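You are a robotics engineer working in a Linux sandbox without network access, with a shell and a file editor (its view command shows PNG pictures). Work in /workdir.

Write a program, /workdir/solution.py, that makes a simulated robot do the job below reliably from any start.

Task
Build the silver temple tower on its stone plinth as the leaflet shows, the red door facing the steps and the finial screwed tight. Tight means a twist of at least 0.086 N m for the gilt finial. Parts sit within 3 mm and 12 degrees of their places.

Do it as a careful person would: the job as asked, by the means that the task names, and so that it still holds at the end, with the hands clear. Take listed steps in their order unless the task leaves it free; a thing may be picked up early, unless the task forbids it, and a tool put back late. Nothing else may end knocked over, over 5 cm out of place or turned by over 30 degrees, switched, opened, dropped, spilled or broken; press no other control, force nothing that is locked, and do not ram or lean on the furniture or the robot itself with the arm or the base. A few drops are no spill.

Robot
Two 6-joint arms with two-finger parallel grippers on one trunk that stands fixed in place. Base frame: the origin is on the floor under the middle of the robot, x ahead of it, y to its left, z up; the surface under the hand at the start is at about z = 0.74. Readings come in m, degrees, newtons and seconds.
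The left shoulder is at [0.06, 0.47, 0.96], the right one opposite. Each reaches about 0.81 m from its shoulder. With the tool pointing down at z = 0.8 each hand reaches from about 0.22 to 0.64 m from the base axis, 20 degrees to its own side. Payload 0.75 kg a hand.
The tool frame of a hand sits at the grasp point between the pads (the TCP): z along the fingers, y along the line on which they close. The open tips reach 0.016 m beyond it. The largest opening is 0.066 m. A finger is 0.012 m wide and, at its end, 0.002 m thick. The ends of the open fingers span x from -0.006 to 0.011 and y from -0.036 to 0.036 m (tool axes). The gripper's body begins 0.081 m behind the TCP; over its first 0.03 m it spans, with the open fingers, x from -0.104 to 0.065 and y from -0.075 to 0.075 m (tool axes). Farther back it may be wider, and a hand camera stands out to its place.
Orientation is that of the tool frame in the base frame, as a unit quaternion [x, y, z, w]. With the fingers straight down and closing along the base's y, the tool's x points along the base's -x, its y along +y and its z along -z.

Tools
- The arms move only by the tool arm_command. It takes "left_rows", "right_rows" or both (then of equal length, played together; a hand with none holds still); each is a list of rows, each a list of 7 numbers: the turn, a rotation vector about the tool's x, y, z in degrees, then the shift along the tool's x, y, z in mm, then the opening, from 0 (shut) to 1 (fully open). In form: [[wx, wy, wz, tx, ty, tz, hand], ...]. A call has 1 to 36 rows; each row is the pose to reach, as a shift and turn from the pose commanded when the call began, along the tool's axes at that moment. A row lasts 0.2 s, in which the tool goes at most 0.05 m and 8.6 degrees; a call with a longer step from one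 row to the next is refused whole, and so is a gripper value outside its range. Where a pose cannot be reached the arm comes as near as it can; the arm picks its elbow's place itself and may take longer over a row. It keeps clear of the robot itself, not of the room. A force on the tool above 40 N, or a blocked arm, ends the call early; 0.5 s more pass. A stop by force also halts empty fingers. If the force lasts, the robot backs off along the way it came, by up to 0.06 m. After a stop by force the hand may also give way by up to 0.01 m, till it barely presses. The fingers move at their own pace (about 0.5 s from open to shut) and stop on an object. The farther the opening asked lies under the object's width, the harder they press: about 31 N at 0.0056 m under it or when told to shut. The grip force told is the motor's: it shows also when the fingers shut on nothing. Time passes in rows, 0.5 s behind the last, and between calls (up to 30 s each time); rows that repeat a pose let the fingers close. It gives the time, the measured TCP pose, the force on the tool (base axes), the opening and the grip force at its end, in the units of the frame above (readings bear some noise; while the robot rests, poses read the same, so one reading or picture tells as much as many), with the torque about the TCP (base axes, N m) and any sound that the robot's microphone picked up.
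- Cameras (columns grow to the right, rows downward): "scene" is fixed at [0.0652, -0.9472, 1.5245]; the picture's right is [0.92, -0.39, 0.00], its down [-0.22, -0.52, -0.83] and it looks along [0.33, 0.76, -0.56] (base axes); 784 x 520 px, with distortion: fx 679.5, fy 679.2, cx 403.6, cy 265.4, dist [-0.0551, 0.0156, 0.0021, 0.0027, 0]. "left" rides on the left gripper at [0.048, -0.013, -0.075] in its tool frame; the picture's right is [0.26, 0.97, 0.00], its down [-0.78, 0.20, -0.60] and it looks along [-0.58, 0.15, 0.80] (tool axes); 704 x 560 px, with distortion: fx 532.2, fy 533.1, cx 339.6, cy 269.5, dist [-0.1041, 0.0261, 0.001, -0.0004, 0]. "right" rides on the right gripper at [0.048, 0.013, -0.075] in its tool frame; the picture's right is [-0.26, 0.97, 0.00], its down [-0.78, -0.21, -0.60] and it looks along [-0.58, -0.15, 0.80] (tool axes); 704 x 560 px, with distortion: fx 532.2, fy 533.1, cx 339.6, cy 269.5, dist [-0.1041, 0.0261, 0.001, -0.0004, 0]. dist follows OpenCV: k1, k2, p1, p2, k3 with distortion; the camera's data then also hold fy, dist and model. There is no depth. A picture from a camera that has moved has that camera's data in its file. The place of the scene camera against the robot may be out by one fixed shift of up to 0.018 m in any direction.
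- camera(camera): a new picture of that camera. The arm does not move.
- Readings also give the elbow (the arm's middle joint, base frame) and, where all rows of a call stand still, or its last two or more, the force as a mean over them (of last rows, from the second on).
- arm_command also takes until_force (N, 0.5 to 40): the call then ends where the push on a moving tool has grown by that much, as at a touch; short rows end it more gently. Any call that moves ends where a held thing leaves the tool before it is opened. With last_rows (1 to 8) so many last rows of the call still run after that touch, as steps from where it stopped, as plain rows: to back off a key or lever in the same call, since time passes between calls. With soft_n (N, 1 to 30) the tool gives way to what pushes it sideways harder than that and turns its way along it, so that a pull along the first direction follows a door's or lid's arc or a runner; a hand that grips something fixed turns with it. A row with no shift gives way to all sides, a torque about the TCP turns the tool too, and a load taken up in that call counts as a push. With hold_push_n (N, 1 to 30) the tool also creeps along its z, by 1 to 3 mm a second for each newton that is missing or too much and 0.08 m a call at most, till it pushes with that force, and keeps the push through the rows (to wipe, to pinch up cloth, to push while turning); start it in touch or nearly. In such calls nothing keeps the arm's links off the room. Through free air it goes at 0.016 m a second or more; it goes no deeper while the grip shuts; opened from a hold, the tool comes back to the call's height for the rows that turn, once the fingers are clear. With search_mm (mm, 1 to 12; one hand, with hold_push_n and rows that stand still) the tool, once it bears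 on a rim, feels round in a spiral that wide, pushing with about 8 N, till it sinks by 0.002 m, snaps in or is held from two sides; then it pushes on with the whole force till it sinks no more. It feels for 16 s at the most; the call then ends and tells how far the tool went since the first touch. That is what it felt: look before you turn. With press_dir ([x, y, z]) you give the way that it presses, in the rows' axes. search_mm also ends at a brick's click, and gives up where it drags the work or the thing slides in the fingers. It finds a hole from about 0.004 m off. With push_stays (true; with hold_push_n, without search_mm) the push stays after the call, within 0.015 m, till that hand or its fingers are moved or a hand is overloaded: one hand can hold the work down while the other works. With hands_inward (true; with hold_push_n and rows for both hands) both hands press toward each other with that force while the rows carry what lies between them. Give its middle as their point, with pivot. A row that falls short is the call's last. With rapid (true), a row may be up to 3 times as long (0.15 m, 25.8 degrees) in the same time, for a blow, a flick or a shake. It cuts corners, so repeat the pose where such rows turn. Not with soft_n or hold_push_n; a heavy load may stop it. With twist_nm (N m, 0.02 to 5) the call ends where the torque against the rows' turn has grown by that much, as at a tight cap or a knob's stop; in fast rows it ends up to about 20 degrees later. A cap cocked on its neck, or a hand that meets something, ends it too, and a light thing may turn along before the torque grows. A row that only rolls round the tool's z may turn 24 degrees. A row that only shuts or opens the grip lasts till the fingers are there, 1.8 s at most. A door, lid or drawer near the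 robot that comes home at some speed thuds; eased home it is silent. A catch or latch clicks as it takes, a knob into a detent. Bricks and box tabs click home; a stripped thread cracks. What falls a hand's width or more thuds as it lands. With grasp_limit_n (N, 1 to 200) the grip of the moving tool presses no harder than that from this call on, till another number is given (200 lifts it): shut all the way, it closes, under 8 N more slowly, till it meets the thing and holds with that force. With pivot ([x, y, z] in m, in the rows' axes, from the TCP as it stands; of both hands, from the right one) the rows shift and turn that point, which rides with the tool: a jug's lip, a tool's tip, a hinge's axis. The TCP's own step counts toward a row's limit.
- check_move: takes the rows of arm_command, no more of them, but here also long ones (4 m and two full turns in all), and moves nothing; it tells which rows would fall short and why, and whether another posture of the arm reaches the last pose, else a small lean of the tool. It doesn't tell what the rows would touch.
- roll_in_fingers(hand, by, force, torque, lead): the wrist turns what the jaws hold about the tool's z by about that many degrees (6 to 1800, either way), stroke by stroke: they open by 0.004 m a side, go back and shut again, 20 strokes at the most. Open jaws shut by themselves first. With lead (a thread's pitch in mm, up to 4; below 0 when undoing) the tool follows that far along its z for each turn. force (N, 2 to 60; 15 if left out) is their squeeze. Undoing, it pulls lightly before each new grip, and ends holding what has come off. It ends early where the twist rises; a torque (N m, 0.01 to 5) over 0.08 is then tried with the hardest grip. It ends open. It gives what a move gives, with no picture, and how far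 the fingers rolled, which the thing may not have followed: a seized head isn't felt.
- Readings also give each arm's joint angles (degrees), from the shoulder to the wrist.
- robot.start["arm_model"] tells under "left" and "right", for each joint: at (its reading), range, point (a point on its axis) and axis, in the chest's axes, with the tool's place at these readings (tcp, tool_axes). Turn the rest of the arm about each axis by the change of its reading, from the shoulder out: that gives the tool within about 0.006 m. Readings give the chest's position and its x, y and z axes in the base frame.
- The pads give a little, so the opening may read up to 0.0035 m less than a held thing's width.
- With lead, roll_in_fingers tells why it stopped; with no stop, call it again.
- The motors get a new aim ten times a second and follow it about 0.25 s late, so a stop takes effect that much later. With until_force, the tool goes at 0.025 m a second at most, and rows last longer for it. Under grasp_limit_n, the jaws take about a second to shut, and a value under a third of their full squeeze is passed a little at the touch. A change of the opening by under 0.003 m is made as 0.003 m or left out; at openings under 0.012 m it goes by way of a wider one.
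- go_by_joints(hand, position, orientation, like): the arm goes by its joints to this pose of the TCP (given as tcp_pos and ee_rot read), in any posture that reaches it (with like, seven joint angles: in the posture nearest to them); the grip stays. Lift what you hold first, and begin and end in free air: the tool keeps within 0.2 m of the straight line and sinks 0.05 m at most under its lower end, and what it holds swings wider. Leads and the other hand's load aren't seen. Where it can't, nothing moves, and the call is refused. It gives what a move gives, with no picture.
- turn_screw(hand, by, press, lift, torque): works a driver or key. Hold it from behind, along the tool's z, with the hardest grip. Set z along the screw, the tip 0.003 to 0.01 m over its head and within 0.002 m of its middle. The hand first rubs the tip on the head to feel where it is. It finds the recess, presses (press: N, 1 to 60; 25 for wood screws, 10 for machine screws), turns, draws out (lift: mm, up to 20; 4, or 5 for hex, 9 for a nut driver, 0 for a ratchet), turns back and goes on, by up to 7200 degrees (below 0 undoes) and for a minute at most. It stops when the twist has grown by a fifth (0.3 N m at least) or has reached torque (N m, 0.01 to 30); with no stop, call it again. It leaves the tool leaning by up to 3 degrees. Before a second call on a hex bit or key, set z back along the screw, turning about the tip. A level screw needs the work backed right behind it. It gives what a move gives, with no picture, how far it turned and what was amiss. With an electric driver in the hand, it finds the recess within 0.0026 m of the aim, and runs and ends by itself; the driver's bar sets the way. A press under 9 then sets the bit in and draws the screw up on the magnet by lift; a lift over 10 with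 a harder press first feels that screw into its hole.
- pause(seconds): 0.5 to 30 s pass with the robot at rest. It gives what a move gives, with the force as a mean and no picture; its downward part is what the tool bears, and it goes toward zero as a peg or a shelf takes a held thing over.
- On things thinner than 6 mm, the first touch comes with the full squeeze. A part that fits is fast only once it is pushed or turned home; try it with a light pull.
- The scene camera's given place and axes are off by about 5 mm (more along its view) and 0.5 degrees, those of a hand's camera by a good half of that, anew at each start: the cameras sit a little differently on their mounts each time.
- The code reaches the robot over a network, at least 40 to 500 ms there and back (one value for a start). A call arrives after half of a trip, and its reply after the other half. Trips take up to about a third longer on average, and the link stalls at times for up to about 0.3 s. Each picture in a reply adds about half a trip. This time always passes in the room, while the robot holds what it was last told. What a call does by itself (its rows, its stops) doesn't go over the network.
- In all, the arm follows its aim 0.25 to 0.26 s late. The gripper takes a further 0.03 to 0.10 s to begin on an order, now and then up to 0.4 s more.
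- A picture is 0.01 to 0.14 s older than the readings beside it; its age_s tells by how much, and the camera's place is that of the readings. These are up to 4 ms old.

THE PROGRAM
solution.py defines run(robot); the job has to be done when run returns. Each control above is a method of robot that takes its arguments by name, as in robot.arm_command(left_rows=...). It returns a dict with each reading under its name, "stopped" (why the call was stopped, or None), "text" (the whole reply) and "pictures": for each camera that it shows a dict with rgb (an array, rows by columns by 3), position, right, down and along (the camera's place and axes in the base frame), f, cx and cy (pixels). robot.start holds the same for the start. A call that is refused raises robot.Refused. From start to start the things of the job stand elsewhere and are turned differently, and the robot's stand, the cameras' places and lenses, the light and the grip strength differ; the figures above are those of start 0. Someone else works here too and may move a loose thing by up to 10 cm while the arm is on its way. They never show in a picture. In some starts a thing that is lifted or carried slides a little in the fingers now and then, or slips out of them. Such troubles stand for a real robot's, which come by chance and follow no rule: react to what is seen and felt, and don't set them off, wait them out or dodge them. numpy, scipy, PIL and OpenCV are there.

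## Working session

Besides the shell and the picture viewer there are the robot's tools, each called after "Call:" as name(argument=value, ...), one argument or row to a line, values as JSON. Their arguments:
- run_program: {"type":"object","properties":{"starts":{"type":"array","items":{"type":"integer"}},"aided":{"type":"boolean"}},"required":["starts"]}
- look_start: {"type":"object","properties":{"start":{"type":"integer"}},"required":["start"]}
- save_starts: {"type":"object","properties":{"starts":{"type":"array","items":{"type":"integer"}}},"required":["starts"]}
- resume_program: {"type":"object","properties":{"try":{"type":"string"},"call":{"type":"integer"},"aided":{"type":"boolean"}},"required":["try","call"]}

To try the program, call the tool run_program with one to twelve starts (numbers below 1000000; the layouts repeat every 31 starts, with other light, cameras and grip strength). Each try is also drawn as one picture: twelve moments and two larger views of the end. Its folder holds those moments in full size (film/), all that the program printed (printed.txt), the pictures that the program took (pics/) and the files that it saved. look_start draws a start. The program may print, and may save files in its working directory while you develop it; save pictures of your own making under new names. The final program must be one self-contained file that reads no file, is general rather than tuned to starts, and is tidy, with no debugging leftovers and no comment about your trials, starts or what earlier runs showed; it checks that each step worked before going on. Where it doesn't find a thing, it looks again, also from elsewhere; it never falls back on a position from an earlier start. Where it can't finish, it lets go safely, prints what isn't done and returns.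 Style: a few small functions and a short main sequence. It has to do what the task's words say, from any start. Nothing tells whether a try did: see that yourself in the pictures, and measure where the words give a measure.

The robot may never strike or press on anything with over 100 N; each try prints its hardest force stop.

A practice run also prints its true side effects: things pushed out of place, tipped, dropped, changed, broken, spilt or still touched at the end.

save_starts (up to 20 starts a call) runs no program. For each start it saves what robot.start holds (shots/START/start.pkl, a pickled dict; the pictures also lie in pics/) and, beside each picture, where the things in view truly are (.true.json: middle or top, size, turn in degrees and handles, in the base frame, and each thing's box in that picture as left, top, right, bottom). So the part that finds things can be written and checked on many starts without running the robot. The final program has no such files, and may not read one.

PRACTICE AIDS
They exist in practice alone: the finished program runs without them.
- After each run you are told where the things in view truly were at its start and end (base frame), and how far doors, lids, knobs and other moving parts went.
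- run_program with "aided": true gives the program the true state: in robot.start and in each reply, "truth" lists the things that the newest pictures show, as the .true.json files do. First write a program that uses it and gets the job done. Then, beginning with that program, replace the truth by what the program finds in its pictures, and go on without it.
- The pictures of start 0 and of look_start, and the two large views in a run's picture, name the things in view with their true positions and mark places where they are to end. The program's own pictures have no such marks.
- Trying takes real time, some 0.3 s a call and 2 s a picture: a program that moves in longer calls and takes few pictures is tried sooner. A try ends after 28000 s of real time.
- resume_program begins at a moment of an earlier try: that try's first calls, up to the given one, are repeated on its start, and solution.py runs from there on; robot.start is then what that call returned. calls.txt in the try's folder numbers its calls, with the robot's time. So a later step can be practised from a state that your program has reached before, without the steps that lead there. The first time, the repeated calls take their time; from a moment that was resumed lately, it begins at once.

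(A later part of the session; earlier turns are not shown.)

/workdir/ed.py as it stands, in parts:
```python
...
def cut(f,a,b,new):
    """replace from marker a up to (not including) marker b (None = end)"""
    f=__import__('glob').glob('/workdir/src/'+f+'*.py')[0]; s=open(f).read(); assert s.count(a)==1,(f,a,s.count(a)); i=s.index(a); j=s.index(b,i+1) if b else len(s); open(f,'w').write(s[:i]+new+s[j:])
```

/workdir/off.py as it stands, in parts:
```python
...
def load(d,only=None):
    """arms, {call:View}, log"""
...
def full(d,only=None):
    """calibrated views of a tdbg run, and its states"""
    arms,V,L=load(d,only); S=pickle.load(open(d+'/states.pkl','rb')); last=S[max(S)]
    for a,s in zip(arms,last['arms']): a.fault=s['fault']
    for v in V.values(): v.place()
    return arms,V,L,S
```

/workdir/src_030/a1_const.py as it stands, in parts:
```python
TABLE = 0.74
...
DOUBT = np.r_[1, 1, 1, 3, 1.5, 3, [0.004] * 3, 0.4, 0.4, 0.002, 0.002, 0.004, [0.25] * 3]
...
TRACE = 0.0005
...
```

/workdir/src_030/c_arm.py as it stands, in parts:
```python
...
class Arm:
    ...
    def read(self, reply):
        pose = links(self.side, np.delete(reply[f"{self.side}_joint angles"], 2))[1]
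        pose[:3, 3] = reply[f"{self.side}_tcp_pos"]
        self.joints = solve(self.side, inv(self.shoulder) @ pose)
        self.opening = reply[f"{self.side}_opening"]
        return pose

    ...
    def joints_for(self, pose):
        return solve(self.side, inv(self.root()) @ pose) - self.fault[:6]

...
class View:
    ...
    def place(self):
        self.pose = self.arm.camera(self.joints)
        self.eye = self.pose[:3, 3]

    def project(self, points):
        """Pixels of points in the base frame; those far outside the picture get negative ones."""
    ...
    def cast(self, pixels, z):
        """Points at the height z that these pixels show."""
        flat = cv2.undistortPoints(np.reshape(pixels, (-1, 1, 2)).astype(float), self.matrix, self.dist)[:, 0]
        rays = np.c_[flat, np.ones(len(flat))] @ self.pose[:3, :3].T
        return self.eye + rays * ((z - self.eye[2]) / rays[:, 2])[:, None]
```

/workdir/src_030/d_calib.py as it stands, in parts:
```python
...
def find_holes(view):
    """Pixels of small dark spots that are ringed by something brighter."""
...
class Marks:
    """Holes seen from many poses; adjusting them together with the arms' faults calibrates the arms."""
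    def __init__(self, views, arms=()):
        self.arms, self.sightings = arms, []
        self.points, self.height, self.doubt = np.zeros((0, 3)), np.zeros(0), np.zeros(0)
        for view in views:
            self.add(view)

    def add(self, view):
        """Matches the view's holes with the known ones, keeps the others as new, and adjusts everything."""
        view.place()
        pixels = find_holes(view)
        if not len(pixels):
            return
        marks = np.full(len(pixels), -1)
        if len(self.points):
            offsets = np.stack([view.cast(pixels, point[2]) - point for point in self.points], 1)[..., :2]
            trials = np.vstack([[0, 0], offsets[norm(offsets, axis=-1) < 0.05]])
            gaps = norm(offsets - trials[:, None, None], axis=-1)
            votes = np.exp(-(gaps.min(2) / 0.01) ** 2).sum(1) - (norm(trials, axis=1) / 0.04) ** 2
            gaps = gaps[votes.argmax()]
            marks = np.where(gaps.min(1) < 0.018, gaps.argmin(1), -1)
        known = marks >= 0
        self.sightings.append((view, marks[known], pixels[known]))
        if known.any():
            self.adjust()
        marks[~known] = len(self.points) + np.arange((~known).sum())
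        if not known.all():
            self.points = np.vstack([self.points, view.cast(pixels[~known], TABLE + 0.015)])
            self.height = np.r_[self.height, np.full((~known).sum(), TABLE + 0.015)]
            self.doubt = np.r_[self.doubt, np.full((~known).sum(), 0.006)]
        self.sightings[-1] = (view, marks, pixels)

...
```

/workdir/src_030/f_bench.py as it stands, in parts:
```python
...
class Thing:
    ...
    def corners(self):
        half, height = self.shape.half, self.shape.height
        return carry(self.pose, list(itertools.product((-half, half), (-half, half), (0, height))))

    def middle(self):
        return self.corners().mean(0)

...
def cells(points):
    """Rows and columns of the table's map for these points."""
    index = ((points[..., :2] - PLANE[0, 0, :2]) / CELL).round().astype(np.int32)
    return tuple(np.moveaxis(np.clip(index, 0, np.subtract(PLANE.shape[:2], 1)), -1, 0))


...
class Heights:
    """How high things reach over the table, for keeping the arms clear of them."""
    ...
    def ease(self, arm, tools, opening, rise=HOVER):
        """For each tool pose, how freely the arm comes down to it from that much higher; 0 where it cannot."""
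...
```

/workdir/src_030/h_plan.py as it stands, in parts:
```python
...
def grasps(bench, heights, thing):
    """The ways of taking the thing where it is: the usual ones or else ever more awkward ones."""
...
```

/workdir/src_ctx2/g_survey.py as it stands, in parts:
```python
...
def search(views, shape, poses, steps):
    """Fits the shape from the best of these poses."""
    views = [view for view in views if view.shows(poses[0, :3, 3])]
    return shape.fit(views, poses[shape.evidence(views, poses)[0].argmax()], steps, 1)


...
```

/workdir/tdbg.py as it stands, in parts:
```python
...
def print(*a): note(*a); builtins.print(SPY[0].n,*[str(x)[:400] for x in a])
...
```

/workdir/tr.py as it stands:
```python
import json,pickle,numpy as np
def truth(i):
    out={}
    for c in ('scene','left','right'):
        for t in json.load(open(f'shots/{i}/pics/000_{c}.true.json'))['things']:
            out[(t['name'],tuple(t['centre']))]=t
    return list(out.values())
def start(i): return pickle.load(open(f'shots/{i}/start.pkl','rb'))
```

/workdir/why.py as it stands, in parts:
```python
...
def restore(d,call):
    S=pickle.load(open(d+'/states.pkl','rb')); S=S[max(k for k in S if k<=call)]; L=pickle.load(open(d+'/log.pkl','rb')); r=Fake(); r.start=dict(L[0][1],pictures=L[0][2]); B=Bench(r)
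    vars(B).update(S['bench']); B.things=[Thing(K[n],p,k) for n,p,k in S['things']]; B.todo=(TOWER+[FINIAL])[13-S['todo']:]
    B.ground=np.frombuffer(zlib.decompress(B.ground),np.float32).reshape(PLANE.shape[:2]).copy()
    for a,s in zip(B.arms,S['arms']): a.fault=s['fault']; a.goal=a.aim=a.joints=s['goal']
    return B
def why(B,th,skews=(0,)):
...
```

```bash
cd /workdir && cat ed.py && python3 - <<'EOF'
from ed import *
cut('d_calib','''        for view in views:
            self.add(view)
''','''        known = marks >= 0
''','''        waiting = {view: pixels for view in views if len(pixels := find_holes(view))}
        while waiting:
            matches = {view: self.match(view, pixels) for view, pixels in waiting.items()}
            view = max(waiting, key=lambda view: matches[view][0])
            self.add(view, waiting.pop(view), matches[view][1])

    def match(self, view, pixels):
        """How surely the view's holes fit the known ones after a shift, and which each of them is, or -1."""
        view.place()
        if not len(self.points):
            return len(pixels), np.full(len(pixels), -1)
        offsets = np.stack([view.cast(pixels, point[2]) - point for point in self.points], 1)[..., :2]
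        trials = np.vstack([[0, 0], offsets[norm(offsets, axis=-1) < 0.11]])
        gaps = norm(offsets - trials[:, None, None], axis=-1)
        votes = np.exp(-(gaps.min(2) / 0.01) ** 2).sum(1) - (norm(trials, axis=1) / 0.055) ** 2
        gaps = gaps[votes.argmax()]
        return votes.max(), np.where(gaps.min(1) < 0.018, gaps.argmin(1), -1)

    def add(self, view, pixels, marks):
        """Adjusts everything to the view's known holes, and keeps its other holes as new ones."""
''')
EOF
sed -n 38,85p src/d_calib.py
cat > k2.py <<'EOF'
"""stress test of the calibration: k2.py sigma part nparts"""
from off import *
sig,part,n=float(sys.argv[1]),int(sys.argv[2]),int(sys.argv[3])
D=[d for d in sorted(glob.glob('runs/02[5679]_*')+glob.glob('runs/030_*')) if os.path.exists(d+'/log.pkl')][part::n]
fh=sol.find_holes
for i,d in enumerate(D):
    L=pickle.load(open(d+'/log.pkl','rb')); cams=[l[1] for l in L[1:] if l[0]=='camera'][:18]
    try: arms,V,L=load(d,only=cams)
    except Exception as e: print(d,'skip',e); continue
    vs=list(V.values()); rng=np.random.default_rng(i*n+part)
    if len(vs)<18: print(d,'short'); continue
    for a in arms:
        e=rng.normal(size=6)*DOUBT[:6]*sig
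        for v in vs:
            if v.arm is a: v.joints=v.joints+e; v.place()
    t=time.time(); M=Marks(vs,arms); E=[]
    for v,m,p in M.sightings:
        v.place(); E+=list(norm(v.project(M.points[m])-p,axis=1))
    E=np.array(E); c=np.bincount(np.concatenate([m for _,m,_ in M.sightings]))
    print(d[5:],'marks',len(c),'multi',(c>1).sum(),'n',len(E),'bad',(E>2).sum(),'med %.2f'%np.median(E),'maxfault %.1f'%max(abs(a.fault/DOUBT).max() for a in arms),'%.0fs'%(time.time()-t),'<<<<' if (E>2).sum()>4 or (c>1).sum()>14 else '',flush=True)
EOF
(OMP_NUM_THREADS=1 python3 k2.py 0 0 2 > v/k2a.txt 2>&1 &) ; OMP_NUM_THREADS=1 python3 k2.py 0 1 2 > v/k2b.txt 2>&1; sleep 10; cat v/k2a.txt v/k2b.txt | sort
```

```text
def sub(f,a,b):
    f='/workdir/'+(f if '/' in f or f.endswith('.py') else [g for g in __import__('glob').glob('src/'+f+'*.py')][0]); s=open(f).read(); assert s.count(a)==1,(f,a,s.count(a)); open(f,'w').write(s.replace(a,b))
def cut(f,a,b,new):
    """replace from marker a up to (not including) marker b (None = end)"""
    f=__import__('glob').glob('/workdir/src/'+f+'*.py')[0]; s=open(f).read(); assert s.count(a)==1,(f,a,s.count(a)); i=s.index(a); j=s.index(b,i+1) if b else len(s); open(f,'w').write(s[:i]+new+s[j:])
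        spots.append(plane[i, j] + np.r_[(around * weight).sum((1, 2)) / weight.sum() * 0.001, 0])
    return view.project(np.reshape(spots, (-1, 3)))


class Marks:
    """Holes seen from many poses; adjusting them together with the arms' faults calibrates the arms."""

    def __init__(self, views, arms=()):
        self.arms, self.sightings = arms, []
        self.points, self.height, self.doubt = np.zeros((0, 3)), np.zeros(0), np.zeros(0)
        waiting = {view: pixels for view in views if len(pixels := find_holes(view))}
        while waiting:
            matches = {view: self.match(view, pixels) for view, pixels in waiting.items()}
            view = max(waiting, key=lambda view: matches[view][0])
            self.add(view, waiting.pop(view), matches[view][1])

    def match(self, view, pixels):
        """How surely the view's holes fit the known ones after a shift, and which each of them is, or -1."""
        view.place()
        if not len(self.points):
            return len(pixels), np.full(len(pixels), -1)
        offsets = np.stack([view.cast(pixels, point[2]) - point for point in self.points], 1)[..., :2]
        trials = np.vstack([[0, 0], offsets[norm(offsets, axis=-1) < 0.11]])
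        gaps = norm(offsets - trials[:, None, None], axis=-1)
        votes = np.exp(-(gaps.min(2) / 0.01) ** 2).sum(1) - (norm(trials, axis=1) / 0.055) ** 2
        gaps = gaps[votes.argmax()]
        return votes.max(), np.where(gaps.min(1) < 0.018, gaps.argmin(1), -1)

    def add(self, view, pixels, marks):
        """Adjusts everything to the view's known holes, and keeps its other holes as new ones."""
        known = marks >= 0
        self.sightings.append((view, marks[known], pixels[known]))
        if known.any():
            self.adjust()
        marks[~known] = len(self.points) + np.arange((~known).sum())
        if not known.all():
            self.points = np.vstack([self.points, view.cast(pixels[~known], TABLE + 0.015)])
            self.height = np.r_[self.height, np.full((~known).sum(), TABLE + 0.015)]
            self.doubt = np.r_[self.doubt, np.full((~known).sum(), 0.006)]
        self.sightings[-1] = (view, marks, pixels)

    def misfit(self, values):
        faults, points = np.split(values, [len(self.arms) * len(DOUBT)])
        self.points = points.reshape(-1, 3)
        for arm, fault in zip(self.arms, faults.reshape(-1, len(DOUBT))):
            arm.fault = fault * DOUBT
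        errors = []
        for view, marks, pixels in self.sightings:
025_start125 marks 22 multi 18 n 122 bad 0 med 0.16 maxfault 1.9 9s <<<<
025_start126 marks 19 multi 18 n 111 bad 0 med 0.16 maxfault 1.3 9s <<<<
025_start127 marks 27 multi 20 n 139 bad 1 med 0.17 maxfault 1.5 12s <<<<
025_start128 marks 24 multi 17 n 126 bad 0 med 0.17 maxfault 2.2 10s <<<<
025_start129 marks 21 multi 18 n 126 bad 0 med 0.16 maxfault 2.0 10s <<<<
025_start130 marks 17 multi 15 n 130 bad 0 med 0.15 maxfault 1.1 8s <<<<
025_start131 marks 28 multi 15 n 150 bad 1 med 0.15 maxfault 1.8 10s <<<<
025_start132 marks 25 multi 19 n 118 bad 0 med 0.16 maxfault 1.2 10s <<<<
025_start133 marks 18 multi 16 n 131 bad 0 med 0.15 maxfault 1.8 9s <<<<
025_start134 marks 22 multi 18 n 124 bad 0 med 0.17 maxfault 1.2 10s <<<<
025_start135 marks 23 multi 17 n 137 bad 1 med 0.12 maxfault 1.4 8s <<<<
025_start136 marks 22 multi 18 n 119 bad 0 med 0.21 maxfault 2.2 9s <<<<
026_start13 marks 21 multi 15 n 116 bad 0 med 0.17 maxfault 1.8 9s <<<<
026_start14 marks 21 multi 15 n 127 bad 0 med 0.13 maxfault 1.1 8s <<<<
026_start15 marks 20 multi 17 n 127 bad 0 med 0.21 maxfault 2.2 8s <<<<
026_start17 marks 21 multi 18 n 129 bad 0 med 0.16 maxfault 1.0 9s <<<<
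026_start18 marks 19 multi 17 n 127 bad 0 med 0.16 maxfault 1.2 8s <<<<
026_start19 marks 21 multi 20 n 126 bad 0 med 0.21 maxfault 1.8 9s <<<<
026_start21 marks 23 multi 18 n 125 bad 0 med 0.20 maxfault 2.8 9s <<<<
026_start22 marks 22 multi 17 n 127 bad 0 med 0.15 maxfault 1.2 8s <<<<
026_start23 marks 24 multi 17 n 131 bad 0 med 0.17 maxfault 1.2 9s <<<<
026_start25 marks 25 multi 18 n 130 bad 0 med 0.17 maxfault 1.4 9s <<<<
026_start26 marks 24 multi 17 n 125 bad 0 med 0.14 maxfault 1.5 10s <<<<
026_start29 marks 27 multi 20 n 137 bad 1 med 0.19 maxfault 1.8 11s <<<<
027_start168 marks 19 multi 17 n 114 bad 0 med 0.18 maxfault 1.8 9s <<<<
027_start169 marks 22 multi 18 n 129 bad 0 med 0.16 maxfault 1.3 10s <<<<
027_start170 marks 18 multi 17 n 124 bad 0 med 0.18 maxfault 2.6 9s <<<<
027_start171 marks 26 multi 18 n 130 bad 1 med 0.15 maxfault 1.5 11s <<<<
027_start172 marks 24 multi 18 n 133 bad 0 med 0.13 maxfault 0.9 10s <<<<
027_start173 marks 17 multi 17 n 125 bad 1 med 0.16 maxfault 1.9 9s <<<<
027_start174 marks 22 multi 19 n 122 bad 0 med 0.17 maxfault 1.7 10s <<<<
027_start175 marks 21 multi 17 n 135 bad 0 med 0.17 maxfault 1.4 10s <<<<
027_start176 marks 24 multi 19 n 133 bad 0 med 0.18 maxfault 1.1 10s <<<<
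027_start177 marks 19 multi 16 n 123 bad 0 med 0.17 maxfault 1.2 8s <<<<
027_start178 marks 22 multi 17 n 132 bad 0 med 0.15 maxfault 1.4 10s <<<<
027_start179 marks 21 multi 18 n 113 bad 0 med 0.16 maxfault 1.8 9s <<<<
029_start211 marks 22 multi 20 n 130 bad 1 med 0.17 maxfault 1.5 9s <<<<
029_start212 marks 23 multi 17 n 125 bad 0 med 0.15 maxfault 3.2 9s <<<<
029_start213 marks 24 multi 17 n 130 bad 0 med 0.20 maxfault 2.2 9s <<<<
029_start214 marks 23 multi 17 n 134 bad 0 med 0.22 maxfault 1.6 9s <<<<
029_start215 marks 23 multi 19 n 135 bad 0 med 0.20 maxfault 1.8 11s <<<<
029_start216 marks 22 multi 17 n 127 bad 0 med 0.15 maxfault 2.6 10s <<<<
029_start217 marks 23 multi 18 n 127 bad 0 med 0.13 maxfault 1.5 10s <<<<
029_start218 marks 21 multi 17 n 121 bad 0 med 0.18 maxfault 1.1 10s <<<<
029_start219 marks 22 multi 17 n 118 bad 0 med 0.15 maxfault 1.3 10s <<<<
029_start220 marks 28 multi 20 n 138 bad 0 med 0.14 maxfault 1.4 11s <<<<
029_start221 marks 24 multi 17 n 126 bad 0 med 0.20 maxfault 2.2 11s <<<<
029_start222 marks 28 multi 19 n 132 bad 0 med 0.15 maxfault 1.1 12s <<<<
030_start169 marks 22 multi 17 n 127 bad 0 med 0.15 maxfault 1.3 9s <<<<
030_start174 marks 22 multi 19 n 121 bad 0 med 0.20 maxfault 1.8 10s <<<<
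030_start213 marks 26 multi 17 n 133 bad 0 med 0.17 maxfault 2.2 10s <<<<
030_start216 marks 20 multi 16 n 125 bad 0 med 0.18 maxfault 2.6 10s <<<<
030_start223 marks 17 multi 15 n 129 bad 1 med 0.13 maxfault 1.5 8s <<<<
030_start224 marks 26 multi 15 n 146 bad 0 med 0.19 maxfault 1.8 10s <<<<
030_start225 marks 25 multi 18 n 115 bad 0 med 0.13 maxfault 1.2 12s <<<<
030_start226 marks 19 multi 17 n 132 bad 0 med 0.14 maxfault 1.9 11s <<<<
030_start227 marks 23 multi 17 n 123 bad 0 med 0.15 maxfault 1.3 11s <<<<
030_start228 marks 20 multi 16 n 131 bad 0 med 0.14 maxfault 2.0 10s <<<<
030_start229 marks 22 multi 18 n 121 bad 0 med 0.18 maxfault 2.2 11s <<<<
030_start230 marks 22 multi 17 n 114 bad 1 med 0.16 maxfault 2.6 12s <<<<
```

```bash
cd /workdir && sed -i "s/ or (c>1).sum()>14//" k2.py && (OMP_NUM_THREADS=1 python3 k2.py 1.2 0 1 > v/k2a.txt 2>&1 &) ; cd /workdir; grep -v "over\|sink\|lower\|held" runs/030_start224/notes.txt | cut -c1-200 | head -60; python3 why.py 030_start224 414 medium 0 18 -18
```

```text
  44 plinth [(array([0.0047, 0.0066]), array([ 0.476, -0.096]), np.float64(0.71)), (array([-0.0162,  0.0139]), array([0.212, 0.48 ]), np.float64(-0.32)), (array([ 0.0089, -0.0027]), array([0.704, 0.10
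  44 stray finial [([0.413, 0.151, 0.749], 2.87), ([0.413, 0.151, 0.749], 2.87), ([0.413, 0.151, 0.749], 2.87), ([0.406, 0.152, 0.74], 2.26), ([0.411, 0.492, 0.74], 1.3), ([0.395, -0.351, 0.749], 1.0)
  44 found 13 of 13 plinth [ 0.481 -0.089] -1
  44 slide [-0.05 -0.02] right ['wide roof']
  44 MOVE wide roof right tilt 15 0 [ 0.345 -0.183  0.748] -> [ 0.32 -0.22  0.74]
  46 refit wide roof [-0.8 -0.2  0.   0.   0.   0. ] 1.02
  51 at grasp [ 0.1  0.  -0.7  0.   0.  -0. ]
  62 slide [-0.05 -0.02] right []
  66 refit plinth [-0.9  0.4  0.   0.   0.  -0.1] 0.51
  76 slid [-5.5  1.5  0.8  0.1 -0.6 -0.3]
  82 refit plinth [ 4.3 -1.4  0.   0.   0.   0.1] 0.57
  82 MOVE terrace left tilt 15 0 [0.517 0.069 0.747] -> [0.32 0.03 0.74]
  87 refit terrace [ 0.2 -0.2  0.   0.   0.  -0. ] 1.71
  93 at grasp [ 0.1 -0.   0.1 -0.1  0.1 -0. ]
 101 MOVE terrace right tilt 33 0 [0.32  0.03  0.747] -> [ 0.431 -0.117  0.768]
 106 refit terrace [-0.7  0.3  0.   0.   0.  -0.1] 1.75
 112 at grasp [ 0.3 -0.5  0.5 -0.  -0.1 -0.2]
 122 rod [-0.027  0.048] [ 0.052 -0.019] [-0.4  0.3] 0.71
 149 refit plinth [ 0.3  0.  -0.   0.   0.  -0.2] 0.66
 149 sits terrace [-1.  -0.5  1.6  0.   0.   0.5] 1.43
 153 refit shrine room [ 1.  -0.1  0.   0.   0.   0.1] 0.99
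 153 door 3 0.41 -45
 153 MOVE shrine room left tilt 15 0 [0.548 0.208 0.755] -> [0.47  0.055 0.74 ]
 155 refit shrine room [-0.9  0.2  0.   0.   0.  -0.4] 1.66
 158 at grasp [ 0.3  0.2 -0.2 -0.1 -0.2 -0.2]
 168 MOVE shrine room right tilt 37 0 [0.47  0.055 0.755] -> [ 0.431 -0.117  0.782]
 173 refit shrine room [1.3 0.6 0.  0.  0.  0.3] 1.72
 180 at grasp [-0.   0.5  0.3  0.1  0.1  0.3]
 190 rod [0.018 0.03 ] [-0.027 -0.022] [0.2 0.4] 1.01
 216 refit plinth [-0.6 -0.   0.   0.   0.   0.5] 0.62
 216 sits shrine [0.01] 0.01
 216 MOVE widest roof left tilt 15 0 [0.388 0.311 0.748] -> [0.32 0.03 0.74]
 221 refit widest roof [-0.4  0.   0.   0.   0.  -0.1] 0.98
 225 at grasp [-0.7 -0.4  0.5  0.1 -0.1  0.1]
 238 MOVE widest roof right tilt 37 0 [0.32  0.03  0.748] -> [ 0.43  -0.116  0.812]
 243 refit widest roof [-1.1  0.   0.   0.   0.  -0.1] 1.13
 246 at grasp [-0.4 -0.7  0.6  0.  -0.   0. ]
 256 rod [-0.027  0.048] [ 0.052 -0.019] [ 0.1 -0.1] 0.74
 285 refit plinth [-0.1 -0.2  0.   0.   0.  -0.1] 0.77
 285 sits widest roof [-1.1 -0.3  1.9  0.   0.   0.5] 0.93
 285 MOVE spacer right tilt 37 0 [0.382 0.036 0.746] -> [ 0.43  -0.117  0.829]
 287 refit spacer [-0.7 -0.3  0.   0.   0.  -1.6] 1.6
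 293 at grasp [-0.6  0.1  0.4  0.  -0.1 -0. ]
 301 rod [-0.019  0.016] [ 0.023 -0.009] [-0.6  0.4] 1.08
 327 refit plinth [ 0.7 -0.5  0.   0.   0.   0.3] 0.67
 327 sits spacer [-0.9  0.6 -0.   0.   0.   0.3] 0.9
 327 MOVE wide roof right tilt 37 0 [ 0.32  -0.22   0.748] -> [ 0.43  -0.117  0.84 ]
 329 refit wide roof [ 3.4 -0.1  0.   0.   0.   0.1] 1.14
 332 at grasp [ 0.  -0.6 -0.2 -0.1 -0.3 -0.1]
 340 rod [-0.022  0.039] [ 0.042 -0.015] [-0.2  0.2] 0.94
 363 refit plinth [ 0.1  0.2 -0.   0.   0.  -0.2] 0.53
 363 sits wide roof [-0.3 -0.1 -0.4  0.   0.   0.4] 0.79
 363 MOVE spacer right tilt 37 0 [0.441 0.1   0.746] -> [ 0.43  -0.116  0.857]
 367 refit spacer [-1.  -0.1  0.   0.   0.  -3.2] 1.66
 375 at grasp [-0.1  0.3 -0.1  0.1  0.3 -0.2]
 385 rod [-0.019  0.016] [ 0.023 -0.009] [-0.6  0. ] 1.08
 414 refit plinth [ 0.3 -0.5  0.   0.   0.   0.4] 0.44
 414 sits spacer [-0.1 -0.3 -0.6  0.   0.   0.6] 0.8
 414 Trying again, as the medium roof cannot be taken where it is.
 466 plinth [(array([-0.0062,  0.0095]), array([0.216, 0.472]), np.float64(-0.79)), (array([0.0096, 0.0077]), array([ 0.42 , -0.124]), np.float64(0.58)), (array([ 0.0069, -0.003 ]), array([0.704, 0.10
medium roof [0.619 0.001 0.748] 72
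l  143 OK     q2=74  q2=81  q2=80  q2=79  q2=79  q2=79  q2=80  q2=81  q2=82  q2=83  
```

```bash
cd /workdir && cat > k3.py <<'EOF'
from why import *
B=restore('runs/030_start224',414)
th=[t for t in B.things if t.shape.name.startswith('medium')][0]
H=Heights(B,th)
g=grasps(B,H,th); print(len(g))
for m in g: 
    T=th.pose@m.hand; print(m.arm.side,m.askew,np.degrees(np.arcsin(T[2,0])).round(),m.arm.joints_for(T).round(),m.ease, H.ease(m.arm,T,m.opening))
why(B,th,(0,9,-9,18,-18,27,-27,36,-36))
im=np.clip((H.map-TABLE)*2500,0,255).astype(np.uint8); im[(H.map>TABLE+TRACE/2)&(im<20)]=20
im=cv2.cvtColor(im,cv2.COLOR_GRAY2BGR); r,c=cells(th.corners()); im[r,c]=(0,0,255)
cv2.imwrite('v/a.png',cv2.resize(im[::-1,::-1],None,fx=1.6,fy=1.6,interpolation=cv2.INTER_NEAREST))
for a in B.arms: print(a.shoulder[:3,3],norm((a.shoulder[:3,3]-th.middle())[:2]))
EOF
python3 k3.py
```

```text
0
medium roof [0.619 0.001 0.748] 72
l  143 OK     q2=74  q2=81  q2=80  q2=79  q2=79  q2=79  q2=80  q2=81  q2=82  q2=83  
l  134 OK     q2=75  q2=81  q2=80  q2=79  q2=79  q2=79  q2=80  q2=81  q2=82  q2=83  
r   44 q2=83  q2=81  q2=80  q2=79  q2=79  q2=78  q2=79  q2=79  q2=81  q2=74  BgSg   
r   35 q2=83  q2=81  q2=80  q2=79  q2=79  q2=78  q2=79  q2=79  q2=81  q2=74  BgSg   
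[0.0601 0.47   0.9601] 0.7293937395569994
[ 0.0601 -0.47    0.9601] 0.7307001693338111
```

View /workdir/v/a.png

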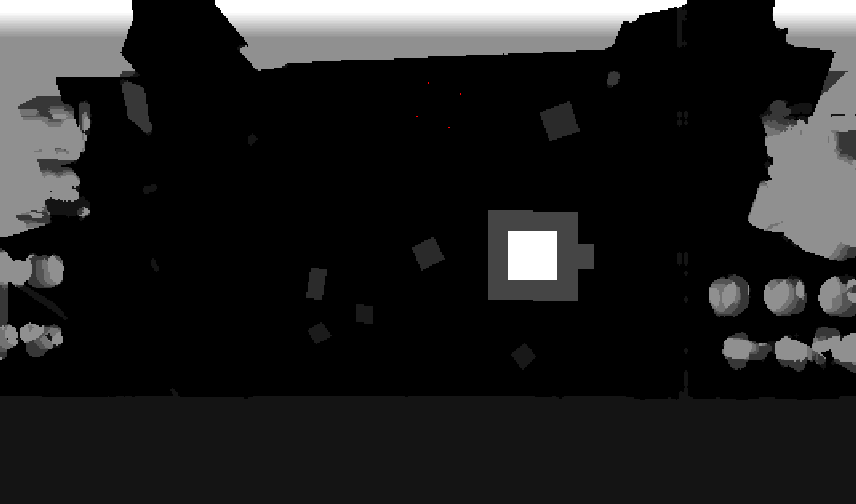

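```bash
cd /workdir && cat plantest.py pt.sh ps.sh; python3 - <<'EOF'
import tr,numpy as np
for i in range(31):
    T=tr.truth(i)
    L=T if isinstance(T,list) else list(T.values())
    out=[]
    for t in L:
        n=t.get('name'); p=t.get('middle') or t.get('top')
        if p is None: continue
        d=min(np.hypot(p[0]-.06,p[1]-.47),np.hypot(p[0]-.06,p[1]+.47))
        if d>.67: out.append((n,round(p[0],3),round(p[1],3),round(d,3)))
    print(i,out)
EOF
```

```text
"""kinematic dry run of the planner on true layouts"""
from off import *
import tr
K={k.name:k for k in TOWER}
def bench_for(i):
    r=Fake(); r.start=tr.start(i); B=Bench(r)
    for t in truth(i):
        n=t['name'].replace('silver ','').replace('gilt ',''); c=t['centre']
        if n in K and n!=t['name']: B.things.append(Thing(K[n],standing(*c[:2],t['yaw']),True))
        if n=='finial': B.things.append(Thing(FINIAL,standing(*c[:2],t['yaw'],TABLE+.009)@spin(1,90)@shift(z=-.018)))
        if n=='stone plinth': B.plinth=standing(*c[:2],t['yaw'])@shift(y=.009)
    B.surveyed=True; P=np.array([t.middle() for t in B.things]); st=[t['centre'] for t in truth(i) if 'red polish' in t['name']]
    if st: edge,seam=st[0][0]-.059,st[0][1]+.066
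    else: edge=max(e for e in(.15,.2,.25) if e<P[:,0].min()-.02); seam=min([e for e in(-.254,-.304,-.354,-.404) if e<P[:,1].min()-.012][:1] or [-.404])
    x,y=PLANE[...,0],PLANE[...,1]; ours=np.zeros(x.shape,np.uint8)
    for c in [t.corners() for t in B.things]+[footprint(B.plinth)]: paint(ours,c,1)
    foreign=((y>seam+.74)&(x>edge+.215)&(x<edge+.37))|((y>seam+.775)&(x>edge+.04))|((y<seam-.035)&(x>edge+.03)&(x<edge+.15))|((y<seam-.08)&(x>edge+.16))|(x>edge+.44)
    od=cv2.dilate(ours,disc(.016))>0; foreign&=~od
    for t in B.things: foreign&=norm(PLANE-t.middle(),axis=-1)>.05
    B.ground=(TABLE+np.where(foreign,np.maximum((x-x[ours>0].max()-.015)*1.4,.058),((((x<edge)|(y<seam))&~od)|(x<.2))*TRACE)).astype(np.float32)
    if os.path.exists('ground/%d.npy'%i): B.ground=np.load('ground/%d.npy'%i)
    for a in B.arms: a.goal=a.aim=a.joints=REST
    return B
def follow(s,path,stride=0,learn=False): s.goal=s.aim=s.joints=path[-1]; s.opening=.03
Arm.follow=follow; Arm.set_grip=lambda s,w:setattr(s,'grip',w); Arm.look=lambda s:True
sol.refit=lambda sh,v,p:p if v else 1/0; sol.check_grip=lambda *a,**k:0; sol.check_hold=lambda a:0
sol.survey=lambda B:setattr(B,'surveyed',True); Arm.opening=.03
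def thread(B,a,goal):
    B.travel(a,a.joints_for(tool_over(a,goal,ABOVE))); a.held=None; a.grip=WIDEST; B.todo=B.todo[1:]; inspect(B)
sol.thread=sol.screw_on=thread
def diag(B,i):
    H=Heights(B); im=cv2.cvtColor(np.clip((H.map-TABLE)*2500+40,0,255).astype(np.uint8),cv2.COLOR_GRAY2BGR)
    th=min([t for t in B.things if t.shape is B.todo[0]],key=lambda t:norm(t.middle()-B.plinth[:3,3])); H=Heights(B,th)
    for p in free_poses(H,th): cv2.circle(im,tuple(map(int,cells(p[:3,3])[::-1])),1,(0,200,0),-1)
    cv2.circle(im,tuple(map(int,cells(th.middle())[::-1])),12,(0,0,255),1)
    for a in B.arms: cv2.circle(im,(int((a.shoulder[1,3]+.52)/CELL),-30),272,(255,100,0),1)
    im=np.ascontiguousarray(im[::-1,::-1]); cv2.putText(im,str(i)+' '+th.shape.name,(5,20),0,.6,(0,0,255),2); cv2.imwrite('v/f%02d.png'%i,im)
    msg=''
    for a in B.arms:
        az=yaw_of(th.pose@spin(1,-90))+np.array([0,180]) if th.lying() else yaw_of(th.pose)+np.arange(0,360,90)
        E=np.array([[H.ease(a,(th.pose@hold(th,z,t))[None],.05)[0] for z in az] for t in TABLE_TILTS]); msg+=' %s:%d'%(a.side,(E>0).sum())
    print('   diag',th.middle().round(2),msg)
for i in map(int,sys.argv[1:]):
    B=bench_for(i); out=[]; t0=time.time()
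    def note(*a):
        if a[0]=='slide': out.append('[%s %s %d]'%(a[1],a[2][0],len(a[3])))
        if a[0]=='MOVE': out.append(a[1].split()[0][:3]+a[2][0].upper()+str(a[4])+('s' if a[5] else '')+('' if a[-1][2]>.76 else '*'))
    sol.note=note
    try:
        while B.todo and len(out)<60: advance(B)
    except Exception as e: diag(B,i); out.append('FAIL '+repr(e)); import traceback; isinstance(e,Mishap) or traceback.print_exc(limit=-2)
    print(i,'%.0fs'%(time.time()-t0),'relays',sum('*' in o for o in out),' '.join(out),flush=True)
export OMP_NUM_THREADS=1; cd /workdir; rm -f v/f[0-9]*.png; L=${@:-$(seq 0 30)}
echo $L | tr ' ' '\n' | xargs -P2 -n1 python3 plantest.py > v/p1.txt 2>&1
cat /workdir/v/p1.txt | sed -E 's/ [a-z]{3}[LR](37|40|33)( |$)/ . /g;s/ [a-z]{3}[LR](37|40|33)( |$)/ . /g;s/\. //g'
0 []
1 []
2 []
3 []
4 []
5 []
6 []
7 []
8 []
9 []
10 []
11 []
12 []
13 []
14 []
15 []
16 []
17 []
18 []
19 []
20 []
21 []
22 []
23 []
24 []
25 []
26 []
27 []
28 []
29 []
30 []
```

```bash
cd /workdir && cat v/k2a.txt | awk '{print $1,$9,$13,$15}' | tr '\n' ';'; python3 - <<'EOF'
import tr,numpy as np
for i in range(31):
    out=[]
    for t in tr.truth(i):
        n=t['name']; p=t['centre']
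        if not (n.startswith('silver') or n.startswith('gilt')): continue
        d=min(np.hypot(p[0]-.06,p[1]-.47),np.hypot(p[0]-.06,p[1]+.47))
        if d>.64: out.append((n,round(p[0],3),round(p[1],3),round(t['yaw']),round(float(d),3)))
    print(i,out)
EOF
```

```text
025_start125 0 2.6 ;025_start126 0 1.2 ;0 [('silver terrace', 0.539, 0.017, -13, 0.659)]
1 [('gilt spacer', 0.588, 0.101, -156, 0.644)]
2 []
3 []
4 []
5 [('silver terrace', 0.609, -0.027, 24, 0.705), ('silver shrine room', 0.617, 0.064, -10, 0.689)]
6 []
7 []
8 [('silver shrine room', 0.643, 0.099, 77, 0.691), ('gilt spacer', 0.652, -0.101, -165, 0.698), ('silver crown block', 0.629, -0.163, -94, 0.647)]
9 []
10 [('gilt finial', 0.607, -0.105, -35, 0.658)]
11 []
12 []
13 [('silver crown block', 0.572, -0.04, -82, 0.669)]
14 [('gilt spacer', 0.593, 0.042, -170, 0.684)]
15 [('gilt spacer', 0.527, 0.007, -165, 0.658)]
16 [('gilt spacer', 0.63, -0.154, -59, 0.652)]
17 [('gilt spacer', 0.605, -0.108, 151, 0.654), ('gilt spacer', 0.602, -0.051, -8, 0.685)]
18 [('silver crown block', 0.561, -0.058, 60, 0.649)]
19 []
20 [('gilt finial', 0.592, 0.107, -163, 0.644)]
21 []
22 [('gilt spacer', 0.662, 0.189, 55, 0.664), ('silver crown block', 0.593, -0.084, -9, 0.658)]
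23 [('gilt spacer', 0.62, -0.019, -12, 0.719)]
24 []
25 [('gilt spacer', 0.604, -0.106, -166, 0.655)]
26 [('silver crown block', 0.599, -0.039, -5, 0.69)]
27 []
28 []
29 [('gilt spacer', 0.56, -0.001, 146, 0.686)]
30 [('silver terrace', 0.585, -0.042, 104, 0.677), ('gilt spacer', 0.597, 0.071, -31, 0.669), ('gilt spacer', 0.636, -0.149, -115, 0.659)]
```

```bash
cd /workdir && cat > k4.py <<'EOF'
"""k4.py prefix: things whose true place changed while not held (between pictures), and start differences to the saved layout"""
import sys,pickle,glob,numpy as np,tr,re
for d in sorted(sum((glob.glob('runs/'+a+'*') for a in sys.argv[1:]),[])):
    try: L=pickle.load(open(d+'/log.pkl','rb'))
    except Exception: continue
    T0=L[0][1].get('truth')
    if not T0: continue
    i=int(re.search(r'start(\d+)',d)[1]); S=[t for t in tr.truth(i%31) if t['name'].startswith(('silver','gilt','stone','finial'))]
    out=[]
    for t in T0:
        if t['name'].startswith(('silver','gilt','stone','finial')):
            g=min(np.hypot(*(np.array(t['centre'][:2])-s['centre'][:2])) for s in S if s['name']==t['name'])
            out.append(round(float(g),3))
    print(d[5:],out)
EOF
python3 k4.py 030; python3 - <<'EOF'
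import pickle
L=pickle.load(open('/workdir/runs/030_start224/log.pkl','rb'))
print([t for t in L[0][1]['truth'] if 'medium' in t['name']])
last=None
for l in L[1:]:
    for t in l[3].get('truth') or []:
        if 'medium' in t['name'] and t['centre']!=last: print(l[1],t['centre'],t['yaw']); last=t['centre']
EOF
```

```text
030_start169 [0.0, 0.0, 0.0, 0.0, 0.0, 0.001, 0.001, 0.0, 0.0]
030_start174 [0.0, 0.0, 0.0, 0.0, 0.0, 0.0, 0.0, 0.0, 0.0]
030_start213 [0.0, 0.0, 0.0, 0.0, 0.0, 0.0, 0.0, 0.0, 0.0]
030_start216 [0.0, 0.0, 0.0, 0.0, 0.0, 0.0, 0.0, 0.0, 0.0]
030_start223 [0.0, 0.0, 0.0, 0.0, 0.0, 0.0, 0.0, 0.0, 0.0]
030_start224 [0.0, 0.0, 0.001, 0.0, 0.0, 0.001, 0.0, 0.0, 0.0]
030_start225 [0.0, 0.0, 0.0, 0.0, 0.0, 0.0, 0.0, 0.0, 0.0]
030_start226 [0.0, 0.0, 0.0, 0.0, 0.0, 0.0, 0.0, 0.0, 0.0]
030_start227 [0.0, 0.0, 0.0, 0.0, 0.0, 0.0, 0.0, 0.0, 0.0]
030_start228 [0.0, 0.0, 0.0, 0.0, 0.0, 0.0, 0.0, 0.0]
030_start229 [0.0, 0.0, 0.001, 0.0, 0.0, 0.0, 0.0, 0.0, 0.0]
030_start230 [0.0, 0.0, 0.0, 0.0, 0.0, 0.0, 0.0, 0.0, 0.0]
[{'name': 'medium silver roof', 'centre': [0.615, 0.003, 0.748], 'size': [0.044, 0.044, 0.017], 'yaw': 162.0, 'tilt': 0, 'foot_top_z': [0.74, 0.757]}]
1 [0.615, 0.003, 0.748] 162.0
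```

```bash
cd /workdir && python3 - <<'EOF'
import tr,numpy as np
print(tr.start(0)['arm_model']['left']['range'],tr.start(0)['arm_model']['right']['range'])
for i in range(31):
    out=[]
    for t in tr.truth(i):
        n=t['name']; p=t['centre']
        if not ('silver' in n or 'gilt' in n) or 'polish' in n: continue
        d=min(np.hypot(p[0]-.06,p[1]-.47),np.hypot(p[0]-.06,p[1]+.47))
        if d>.675: out.append((n,round(p[0],3),round(p[1],3),round(t['yaw']),round(float(d),3)))
    if out: print(i,out)
EOF
python3 - <<'EOF'
import pickle,glob,numpy as np
F=[];SH=[]
for d in sorted(glob.glob('/workdir/runs/02[579]_*')+glob.glob('/workdir/runs/030_*')):
    S=pickle.load(open(d+'/states.pkl','rb')); s=S[max(S)]
    if '229' in d: continue
    for a in s['arms']: F.append(a['fault']); SH.append(abs(a['shoulder'][:3,3]))
np.set_printoptions(precision=4,suppress=True,linewidth=170)
F=np.array(F); print(F.mean(0)); print(F.std(0)); print(F.min(0)); print(F.max(0)); print(np.min(SH,0),np.max(SH,0))
EOF
cat v/k2a.txt | awk '{print $1,$9,$13,$15}' | tr '\n' ';'
```

```text
[[-175.0, 175.0], [-104.0, 70.0], [0.0, 0.0], [2.0, 178.0], [-175.0, 175.0], [-105.0, 126.0], [-175.0, 175.0]] [[-175.0, 175.0], [-104.0, 70.0], [0.0, 0.0], [2.0, 178.0], [-175.0, 175.0], [-105.0, 126.0], [-175.0, 175.0]]
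5 [('silver terrace', 0.609, -0.027, 24, 0.705), ('silver shrine room', 0.617, 0.064, -10, 0.689)]
7 [('medium silver roof', 0.615, 0.003, 162, 0.725)]
8 [('silver shrine room', 0.643, 0.099, 77, 0.691), ('gilt spacer', 0.652, -0.101, -165, 0.698)]
14 [('gilt spacer', 0.593, 0.042, -170, 0.684)]
17 [('gilt spacer', 0.602, -0.051, -8, 0.685)]
21 [('narrowest silver roof', 0.612, 0.015, 178, 0.715)]
22 [('narrowest silver roof', 0.613, -0.033, -103, 0.705)]
23 [('gilt spacer', 0.62, -0.019, -12, 0.719)]
26 [('silver crown block', 0.599, -0.039, -5, 0.69)]
29 [('gilt spacer', 0.56, -0.001, 146, 0.686)]
30 [('silver terrace', 0.585, -0.042, 104, 0.677)]
[-0.1595 -0.0392 -0.0235  0.5306  0.0074 -0.1147  0.      0.     -0.0003 -0.0112  0.019   0.0001  0.     -0.0008 -0.0158  0.0034 -0.0009]
[0.8558 0.3275 0.3153 2.5285 1.3712 2.2822 0.0013 0.0016 0.001  0.1668 0.2863 0.0017 0.0014 0.0044 0.1533 0.1616 0.1199]
[-2.1968 -0.6704 -0.8068 -5.9416 -3.2796 -5.7401 -0.0029 -0.003  -0.0032 -0.3808 -0.8798 -0.0034 -0.0032 -0.0104 -0.3781 -0.3849 -0.3374]
[2.2609 0.7431 0.8723 6.7095 3.8856 4.6036 0.0029 0.003  0.0022 0.389  0.7056 0.0051 0.0029 0.0127 0.384  0.355  0.2404]
[0.0598 0.4697 0.9598] [0.0602 0.4703 0.9602]
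025_start125 0 2.6 ;025_start126 0 1.2 ;025_start127 0 3.4 ;025_start128 0 4.6 ;
```

```bash
cd /workdir && grep -h "Trying again" runs/02[579]_*/notes.txt runs/030_*/notes.txt | sed -E 's/^ *[0-9]+ //; s/the (terrace|shrine room|[a-z]+ roof|spacer|crown block)/PART/' | sort | uniq -c | sort -rn | cut -c1-170; python3 - <<'EOF'
import pickle,glob,numpy as np
for d in sorted(glob.glob('/workdir/runs/02[579]_*')+glob.glob('/workdir/runs/030_*')):
    L=pickle.load(open(d+'/log.pkl','rb'))
    q=[(l[3][s+'_joint angles'][1],l[1],'out of reach' in l[3]['text']) for l in L[1:] if l[0]!='camera' for s in('left','right')]
    m=max(q)
    if m[0]>67: print(d[-12:],m,sum(x[2] for x in q)//2)
EOF
```

```text
     21 Trying again, as PART is not where it should be.
     18 Trying again, as the finial cannot be taken where it is.
     18 Trying again, as PART cannot be taken where it is.
     15 Trying again, as PART has been pushed back in the fingers.
     10 Trying again, as PART is not to be seen.
      8 Trying again, as the finial is not to be seen.
      8 Trying again, as PART is not between the pads, which are 0 mm apart.
      7 Trying again, as the rod cannot be seen past the part.
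      7 Trying again, as PART is not to be seen on the tower.
      6 Trying again, as no clear way for the right arm.
      5 Trying again, as the plinth is not to be seen.
      3 Trying again, as the finial is not to be seen on the tower.
      3 Trying again, as stopped in row 8 (right hand): the held thing left the tool; the commanded pose is now the measured one.
      3 Trying again, as stopped in row 6 (left hand): the held thing left the tool; the commanded pose is now the measured one.
      2 Trying again, as the finial is not between the pads, which are 0 mm apart.
      2 Trying again, as the finial has been pushed back in the fingers.
      2 Trying again, as stopped in row 7 (right hand): the held thing left the tool; the commanded pose is now the measured one.
      2 Trying again, as stopped in row 6 (left hand): the force on the tool passed its limit at 40 N (the readings are from after the stop); the commanded pose is now th
      2 Trying again, as stopped in row 5 (left hand): the held thing left the tool; the commanded pose is now the measured one.
      2 Trying again, as stopped in row 16 (left hand): the held thing left the tool; the commanded pose is now the measured one.
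      1 Trying again, as the rod is not where it should be.
      1 Trying again, as the finial has shifted in the fingers.
      1 Trying again, as stopped in row 9 (right hand): the held thing left the tool; the commanded pose is now the measured one.
      1 Trying again, as stopped in row 8 (left hand): the held thing left the tool; the commanded pose is now the measured one.
      1 Trying again, as stopped in row 7 (left hand): the held thing left the tool; the commanded pose is now the measured one.
      1 Trying again, as stopped in row 7 (left hand): the force on the tool passed its limit at 40 N (the readings are from after the stop); the commanded pose is now th
      1 Trying again, as stopped in row 5 (right hand): the held thing left the tool; the commanded pose is now the measured one.
      1 Trying again, as stopped in row 5 (left hand): the force on the tool passed its limit at 40 N (the readings are from after the stop); the commanded pose is now th
      1 Trying again, as stopped in row 18 (left hand): the held thing left the tool; the commanded pose is now the measured one.
      1 Trying again, as stopped in row 16 (right hand): the held thing left the tool; the commanded pose is now the measured one.
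      1 Trying again, as stopped in row 13 (right hand): the force on the tool passed its limit at 40 N (the readings are from after the stop); the commanded pose is now 
      1 Trying again, as stopped in row 10 (right hand): the held thing left the tool; the commanded pose is now the measured one.
      1 Trying again, as stopped in row 10 (left hand): the force on the tool passed its limit at 40 N (the readings are from after the stop); the commanded pose is now t
      1 Trying again, as no clear way for the left arm.
      1 Trying again, as PART sticks on the rod.
      1 Trying again, as PART has shifted in the fingers.
025_start127 (68.8, 128, False) 0
025_start133 (68.5, 793, False) 8
027_start169 (68.7, 578, False) 3
027_start172 (67.2, 432, False) 0
027_start176 (68.6, 511, False) 0
029_start213 (67.6, 692, False) 0
029_start222 (67.9, 188, False) 0
030_start169 (68.5, 716, False) 0
030_start213 (68.0, 504, False) 0
030_start226 (68.1, 340, False) 0
```

```bash
cd /workdir && grep -v " over \| lower " runs/030_start169/notes.txt | cut -c1-170 | awk '$1>=1225 && $1<1420'
```

```text
1234 at grasp [ 0.5 -1.6 -2.   0.4 -0.2  0.8]
1246 MOVE finial left tilt 0 0 [0.395 0.205 0.758] -> [0.368 0.057 0.951]
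1249 refit finial [ 0.2 -1.4  0.   0.   0.   0. ] 0.61
1256 at grasp [ 0.8 -0.1  1.1 -0.2  0.2  0.1]
1259 held [-1.1  0.2 -0.5  0.   1.1 -0. ] 0.87
1263 held [-1.  -0.4 -2.2 -0.  -0.7 -0. ] 1.0
1265 held [-0.1 -0.  -0.1 -0.  -0.   0. ] 0.98
1265 rod [0.004 0.025] [ 0.023 -0.009] [-0.2  0.2] 0.93
1273 held [-0.1  0.  -0.1 -0.  -0.  -0. ] 1.07
1281 sink 0.214 [ 2.   0.1  5.  -0.4 -0.7  0.1]
1282 sink 0.214 [ 1.9  0.3  4.9 -0.5 -0.8  0.1]
1283 held [-0.1 -0.  -0.1 -0.   0.1 -0. ] 1.11
1288 refit plinth [-0.6 -1.1 -0.   0.   0.  -0.2] 0.4
1288 sits finial [ 3.7 -1.6 -2.7  0.   0.   0. ] -0.08
1288 Trying again, as the finial is not to be seen on the tower.
1338 plinth [(array([-0.0074,  0.0085]), array([0.376, 0.048]), np.float64(0.6)), (array([-0.007 ,  0.0087]), array([0.156, 0.376]), np.float64(-0.62)), (array([ 0.0114, 
1338 sits finial [ 0.3  0.1 -1.4  0.   0.  -0. ] -0.27
1338 stray finial [([0.299, 0.056, 0.74], 3.29), ([0.297, 0.063, 0.749], 1.99), ([0.297, 0.063, 0.749], 1.99), ([0.297, 0.063, 0.749], 1.99), ([0.321, -0.29, 0.749], 1.89
1338 found 1 of 1 plinth [0.369 0.057] 179
1338 Trying again, as the finial cannot be taken where it is.
1390 plinth [(array([-0.0076,  0.0087]), array([0.376, 0.048]), np.float64(0.59)), (array([-0.0104,  0.0079]), array([0.156, 0.368]), np.float64(-0.64)), (array([ 0.0123,
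1390 sits finial [ 0.3  0.4 -2.   0.   0.  -0. ] -0.25
1390 stray finial [([0.299, 0.056, 0.74], 3.38), ([0.297, 0.063, 0.749], 2.0), ([0.297, 0.063, 0.749], 2.0), ([0.297, 0.063, 0.749], 2.0), ([0.324, -0.289, 0.749], 1.97),
1390 found 1 of 1 plinth [0.368 0.057] 179
1390 Trying again, as the finial cannot be taken where it is.
```

```bash
cd /workdir && cat > al5.py <<'EOF'
"""dab depths"""
import sys,glob,re,numpy as np
rows=[]
for d in sorted(sum((glob.glob('runs/'+a+'*') for a in sys.argv[1:]),[])):
    cur=None; name=None; k=0
    N=open(d+'/notes.txt').read().split('\n')
    for i,l in enumerate(N):
        w=l.split()
        if len(w)<2: continue
        if w[1]=='MOVE': name=w[2]; k=0
        if w[1]=='over':
            v=np.array(re.search(r'\[(.*)\]',l)[1].split(),float); cur=dict(d=d[-3:],call=int(w[0]),name=name,ledge=float(w[2]),over=v,s=[],k=k); rows.append(cur); k+=1
        if w[1]=='sink' and cur:
            v=np.array(re.search(r'\[(.*)\]',l)[1].split(),float); cur['s'].append(8-v[2]); cur['v']=v; cur['next']=N[i+1].split()[1]
for L in (0.222,0.208):
  for fin in (False,True):
    R=[r for r in rows if r['ledge']==L and (r['name']=='finial')==fin]
    if not R: continue
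    print('ledge',L,'finial',fin,len(R))
    print(' first ok',np.histogram([r['s'][0] for r in R if len(r['s'])==1],np.arange(4,11))[0])
    print(' two:',' '.join('%s:%d(%.1f,%.1f)'%(r['d'],r['call'],*r['s']) for r in R if len(r['s'])==2))
EOF
python3 al5.py 030
```

```text
ledge 0.222 finial False 206
 first ok [ 0  4 27 30 26 20]
 two: 169:117(0.1,0.2) 169:123(0.8,1.0) 169:206(-0.2,-0.1) 169:216(0.1,0.2) 169:226(1.5,1.1) 169:236(-0.6,-0.9) 169:443(-0.4,-0.3) 169:453(-0.5,-0.5) 169:459(0.0,0.2) 169:464(-1.0,-1.3) 169:507(1.6,1.6) 169:562(-1.2,-0.2) 169:572(4.0,6.7) 169:667(-0.1,0.1) 169:677(4.3,7.0) 169:866(-0.4,-0.3) 169:876(-0.5,-0.3) 169:882(-0.8,-0.2) 169:892(-0.2,0.0) 169:992(2.1,2.2) 169:1002(1.6,1.3) 169:1008(1.8,2.0) 169:1015(1.6,1.4) 169:1025(2.9,3.8) 169:1141(1.8,2.0) 169:1151(1.4,2.0) 174:292(3.5,11.8) 174:564(1.4,2.2) 174:574(0.3,1.0) 174:584(2.6,8.2) 174:674(1.4,2.0) 174:684(1.2,1.5) 213:176(0.9,11.1) 213:432(3.1,3.7) 213:523(1.3,2.6) 213:533(1.1,1.1) 213:834(2.6,2.8) 213:842(0.7,0.9) 213:903(4.8,10.8) 213:947(0.3,1.0) 213:954(0.7,0.9) 216:114(2.8,2.5) 216:121(0.9,0.9) 216:175(2.2,2.0) 216:185(0.8,0.5) 216:192(2.3,2.3) 216:198(0.5,0.6) 216:255(-0.1,0.0) 216:265(0.0,-0.2) 216:361(1.6,1.7) 216:369(-0.3,0.0) 216:677(1.9,1.9) 216:681(0.2,0.1) 216:687(1.8,2.3) 216:697(0.8,1.6) 223:100(1.4,1.6) 223:108(1.8,1.9) 223:113(1.3,1.4) 223:119(0.7,0.4) 223:129(2.0,11.7) 223:287(1.1,0.8) 223:297(2.1,2.0) 223:307(1.8,1.8) 223:317(1.0,1.2) 223:327(2.6,2.8) 223:337(1.0,1.0) 223:568(0.6,1.0) 223:578(-0.4,-0.6) 223:583(0.1,0.0) 223:590(0.5,0.4) 223:693(1.6,1.8) 223:703(2.6,2.7) 223:707(2.0,2.0) 223:717(1.7,1.9) 223:721(3.8,3.8) 223:817(2.7,2.8) 223:827(1.0,1.3) 223:837(1.0,1.2) 223:847(1.1,1.0) 223:899(-0.3,-0.4) 223:909(-0.3,-0.3) 223:916(1.3,1.4) 223:923(-0.3,-0.3) 223:933(1.7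,1.7) 223:943(-0.2,-0.1) 223:947(4.7,10.1) 225:495(2.6,9.3) 227:202(-2.0,-1.7) 228:319(2.2,11.1)
ledge 0.222 finial True 15
 first ok [0 1 1 2 0 0]
 two: 169:1280(3.0,3.1) 213:1051(1.3,1.4) 213:1061(1.6,1.7) 213:1071(1.6,8.3) 223:1056(2.9,2.9) 223:1063(4.6,9.6) 226:795(0.6,9.2) 227:702(1.7,3.1) 228:724(1.5,7.0) 230:724(1.1,1.7) 230:734(0.6,0.7)
ledge 0.208 finial False 129
 first ok [ 0 10 28 31 25 12]
 two: 169:526(2.4,11.5) 169:684(0.2,0.5) 169:690(0.5,0.8) 169:1079(4.4,10.5) 174:302(3.2,4.0) 174:697(2.3,11.6) 213:442(3.4,10.2) 216:810(1.9,7.5) 223:730(4.2,4.6) 223:955(0.9,1.8) 223:959(1.1,6.5) 224:204(4.5,11.1) 224:403(4.3,11.0) 225:504(4.7,10.0) 227:96(4.6,11.0) 227:221(-0.1,9.3) 227:501(1.4,9.8) 230:616(4.7,10.8)
```

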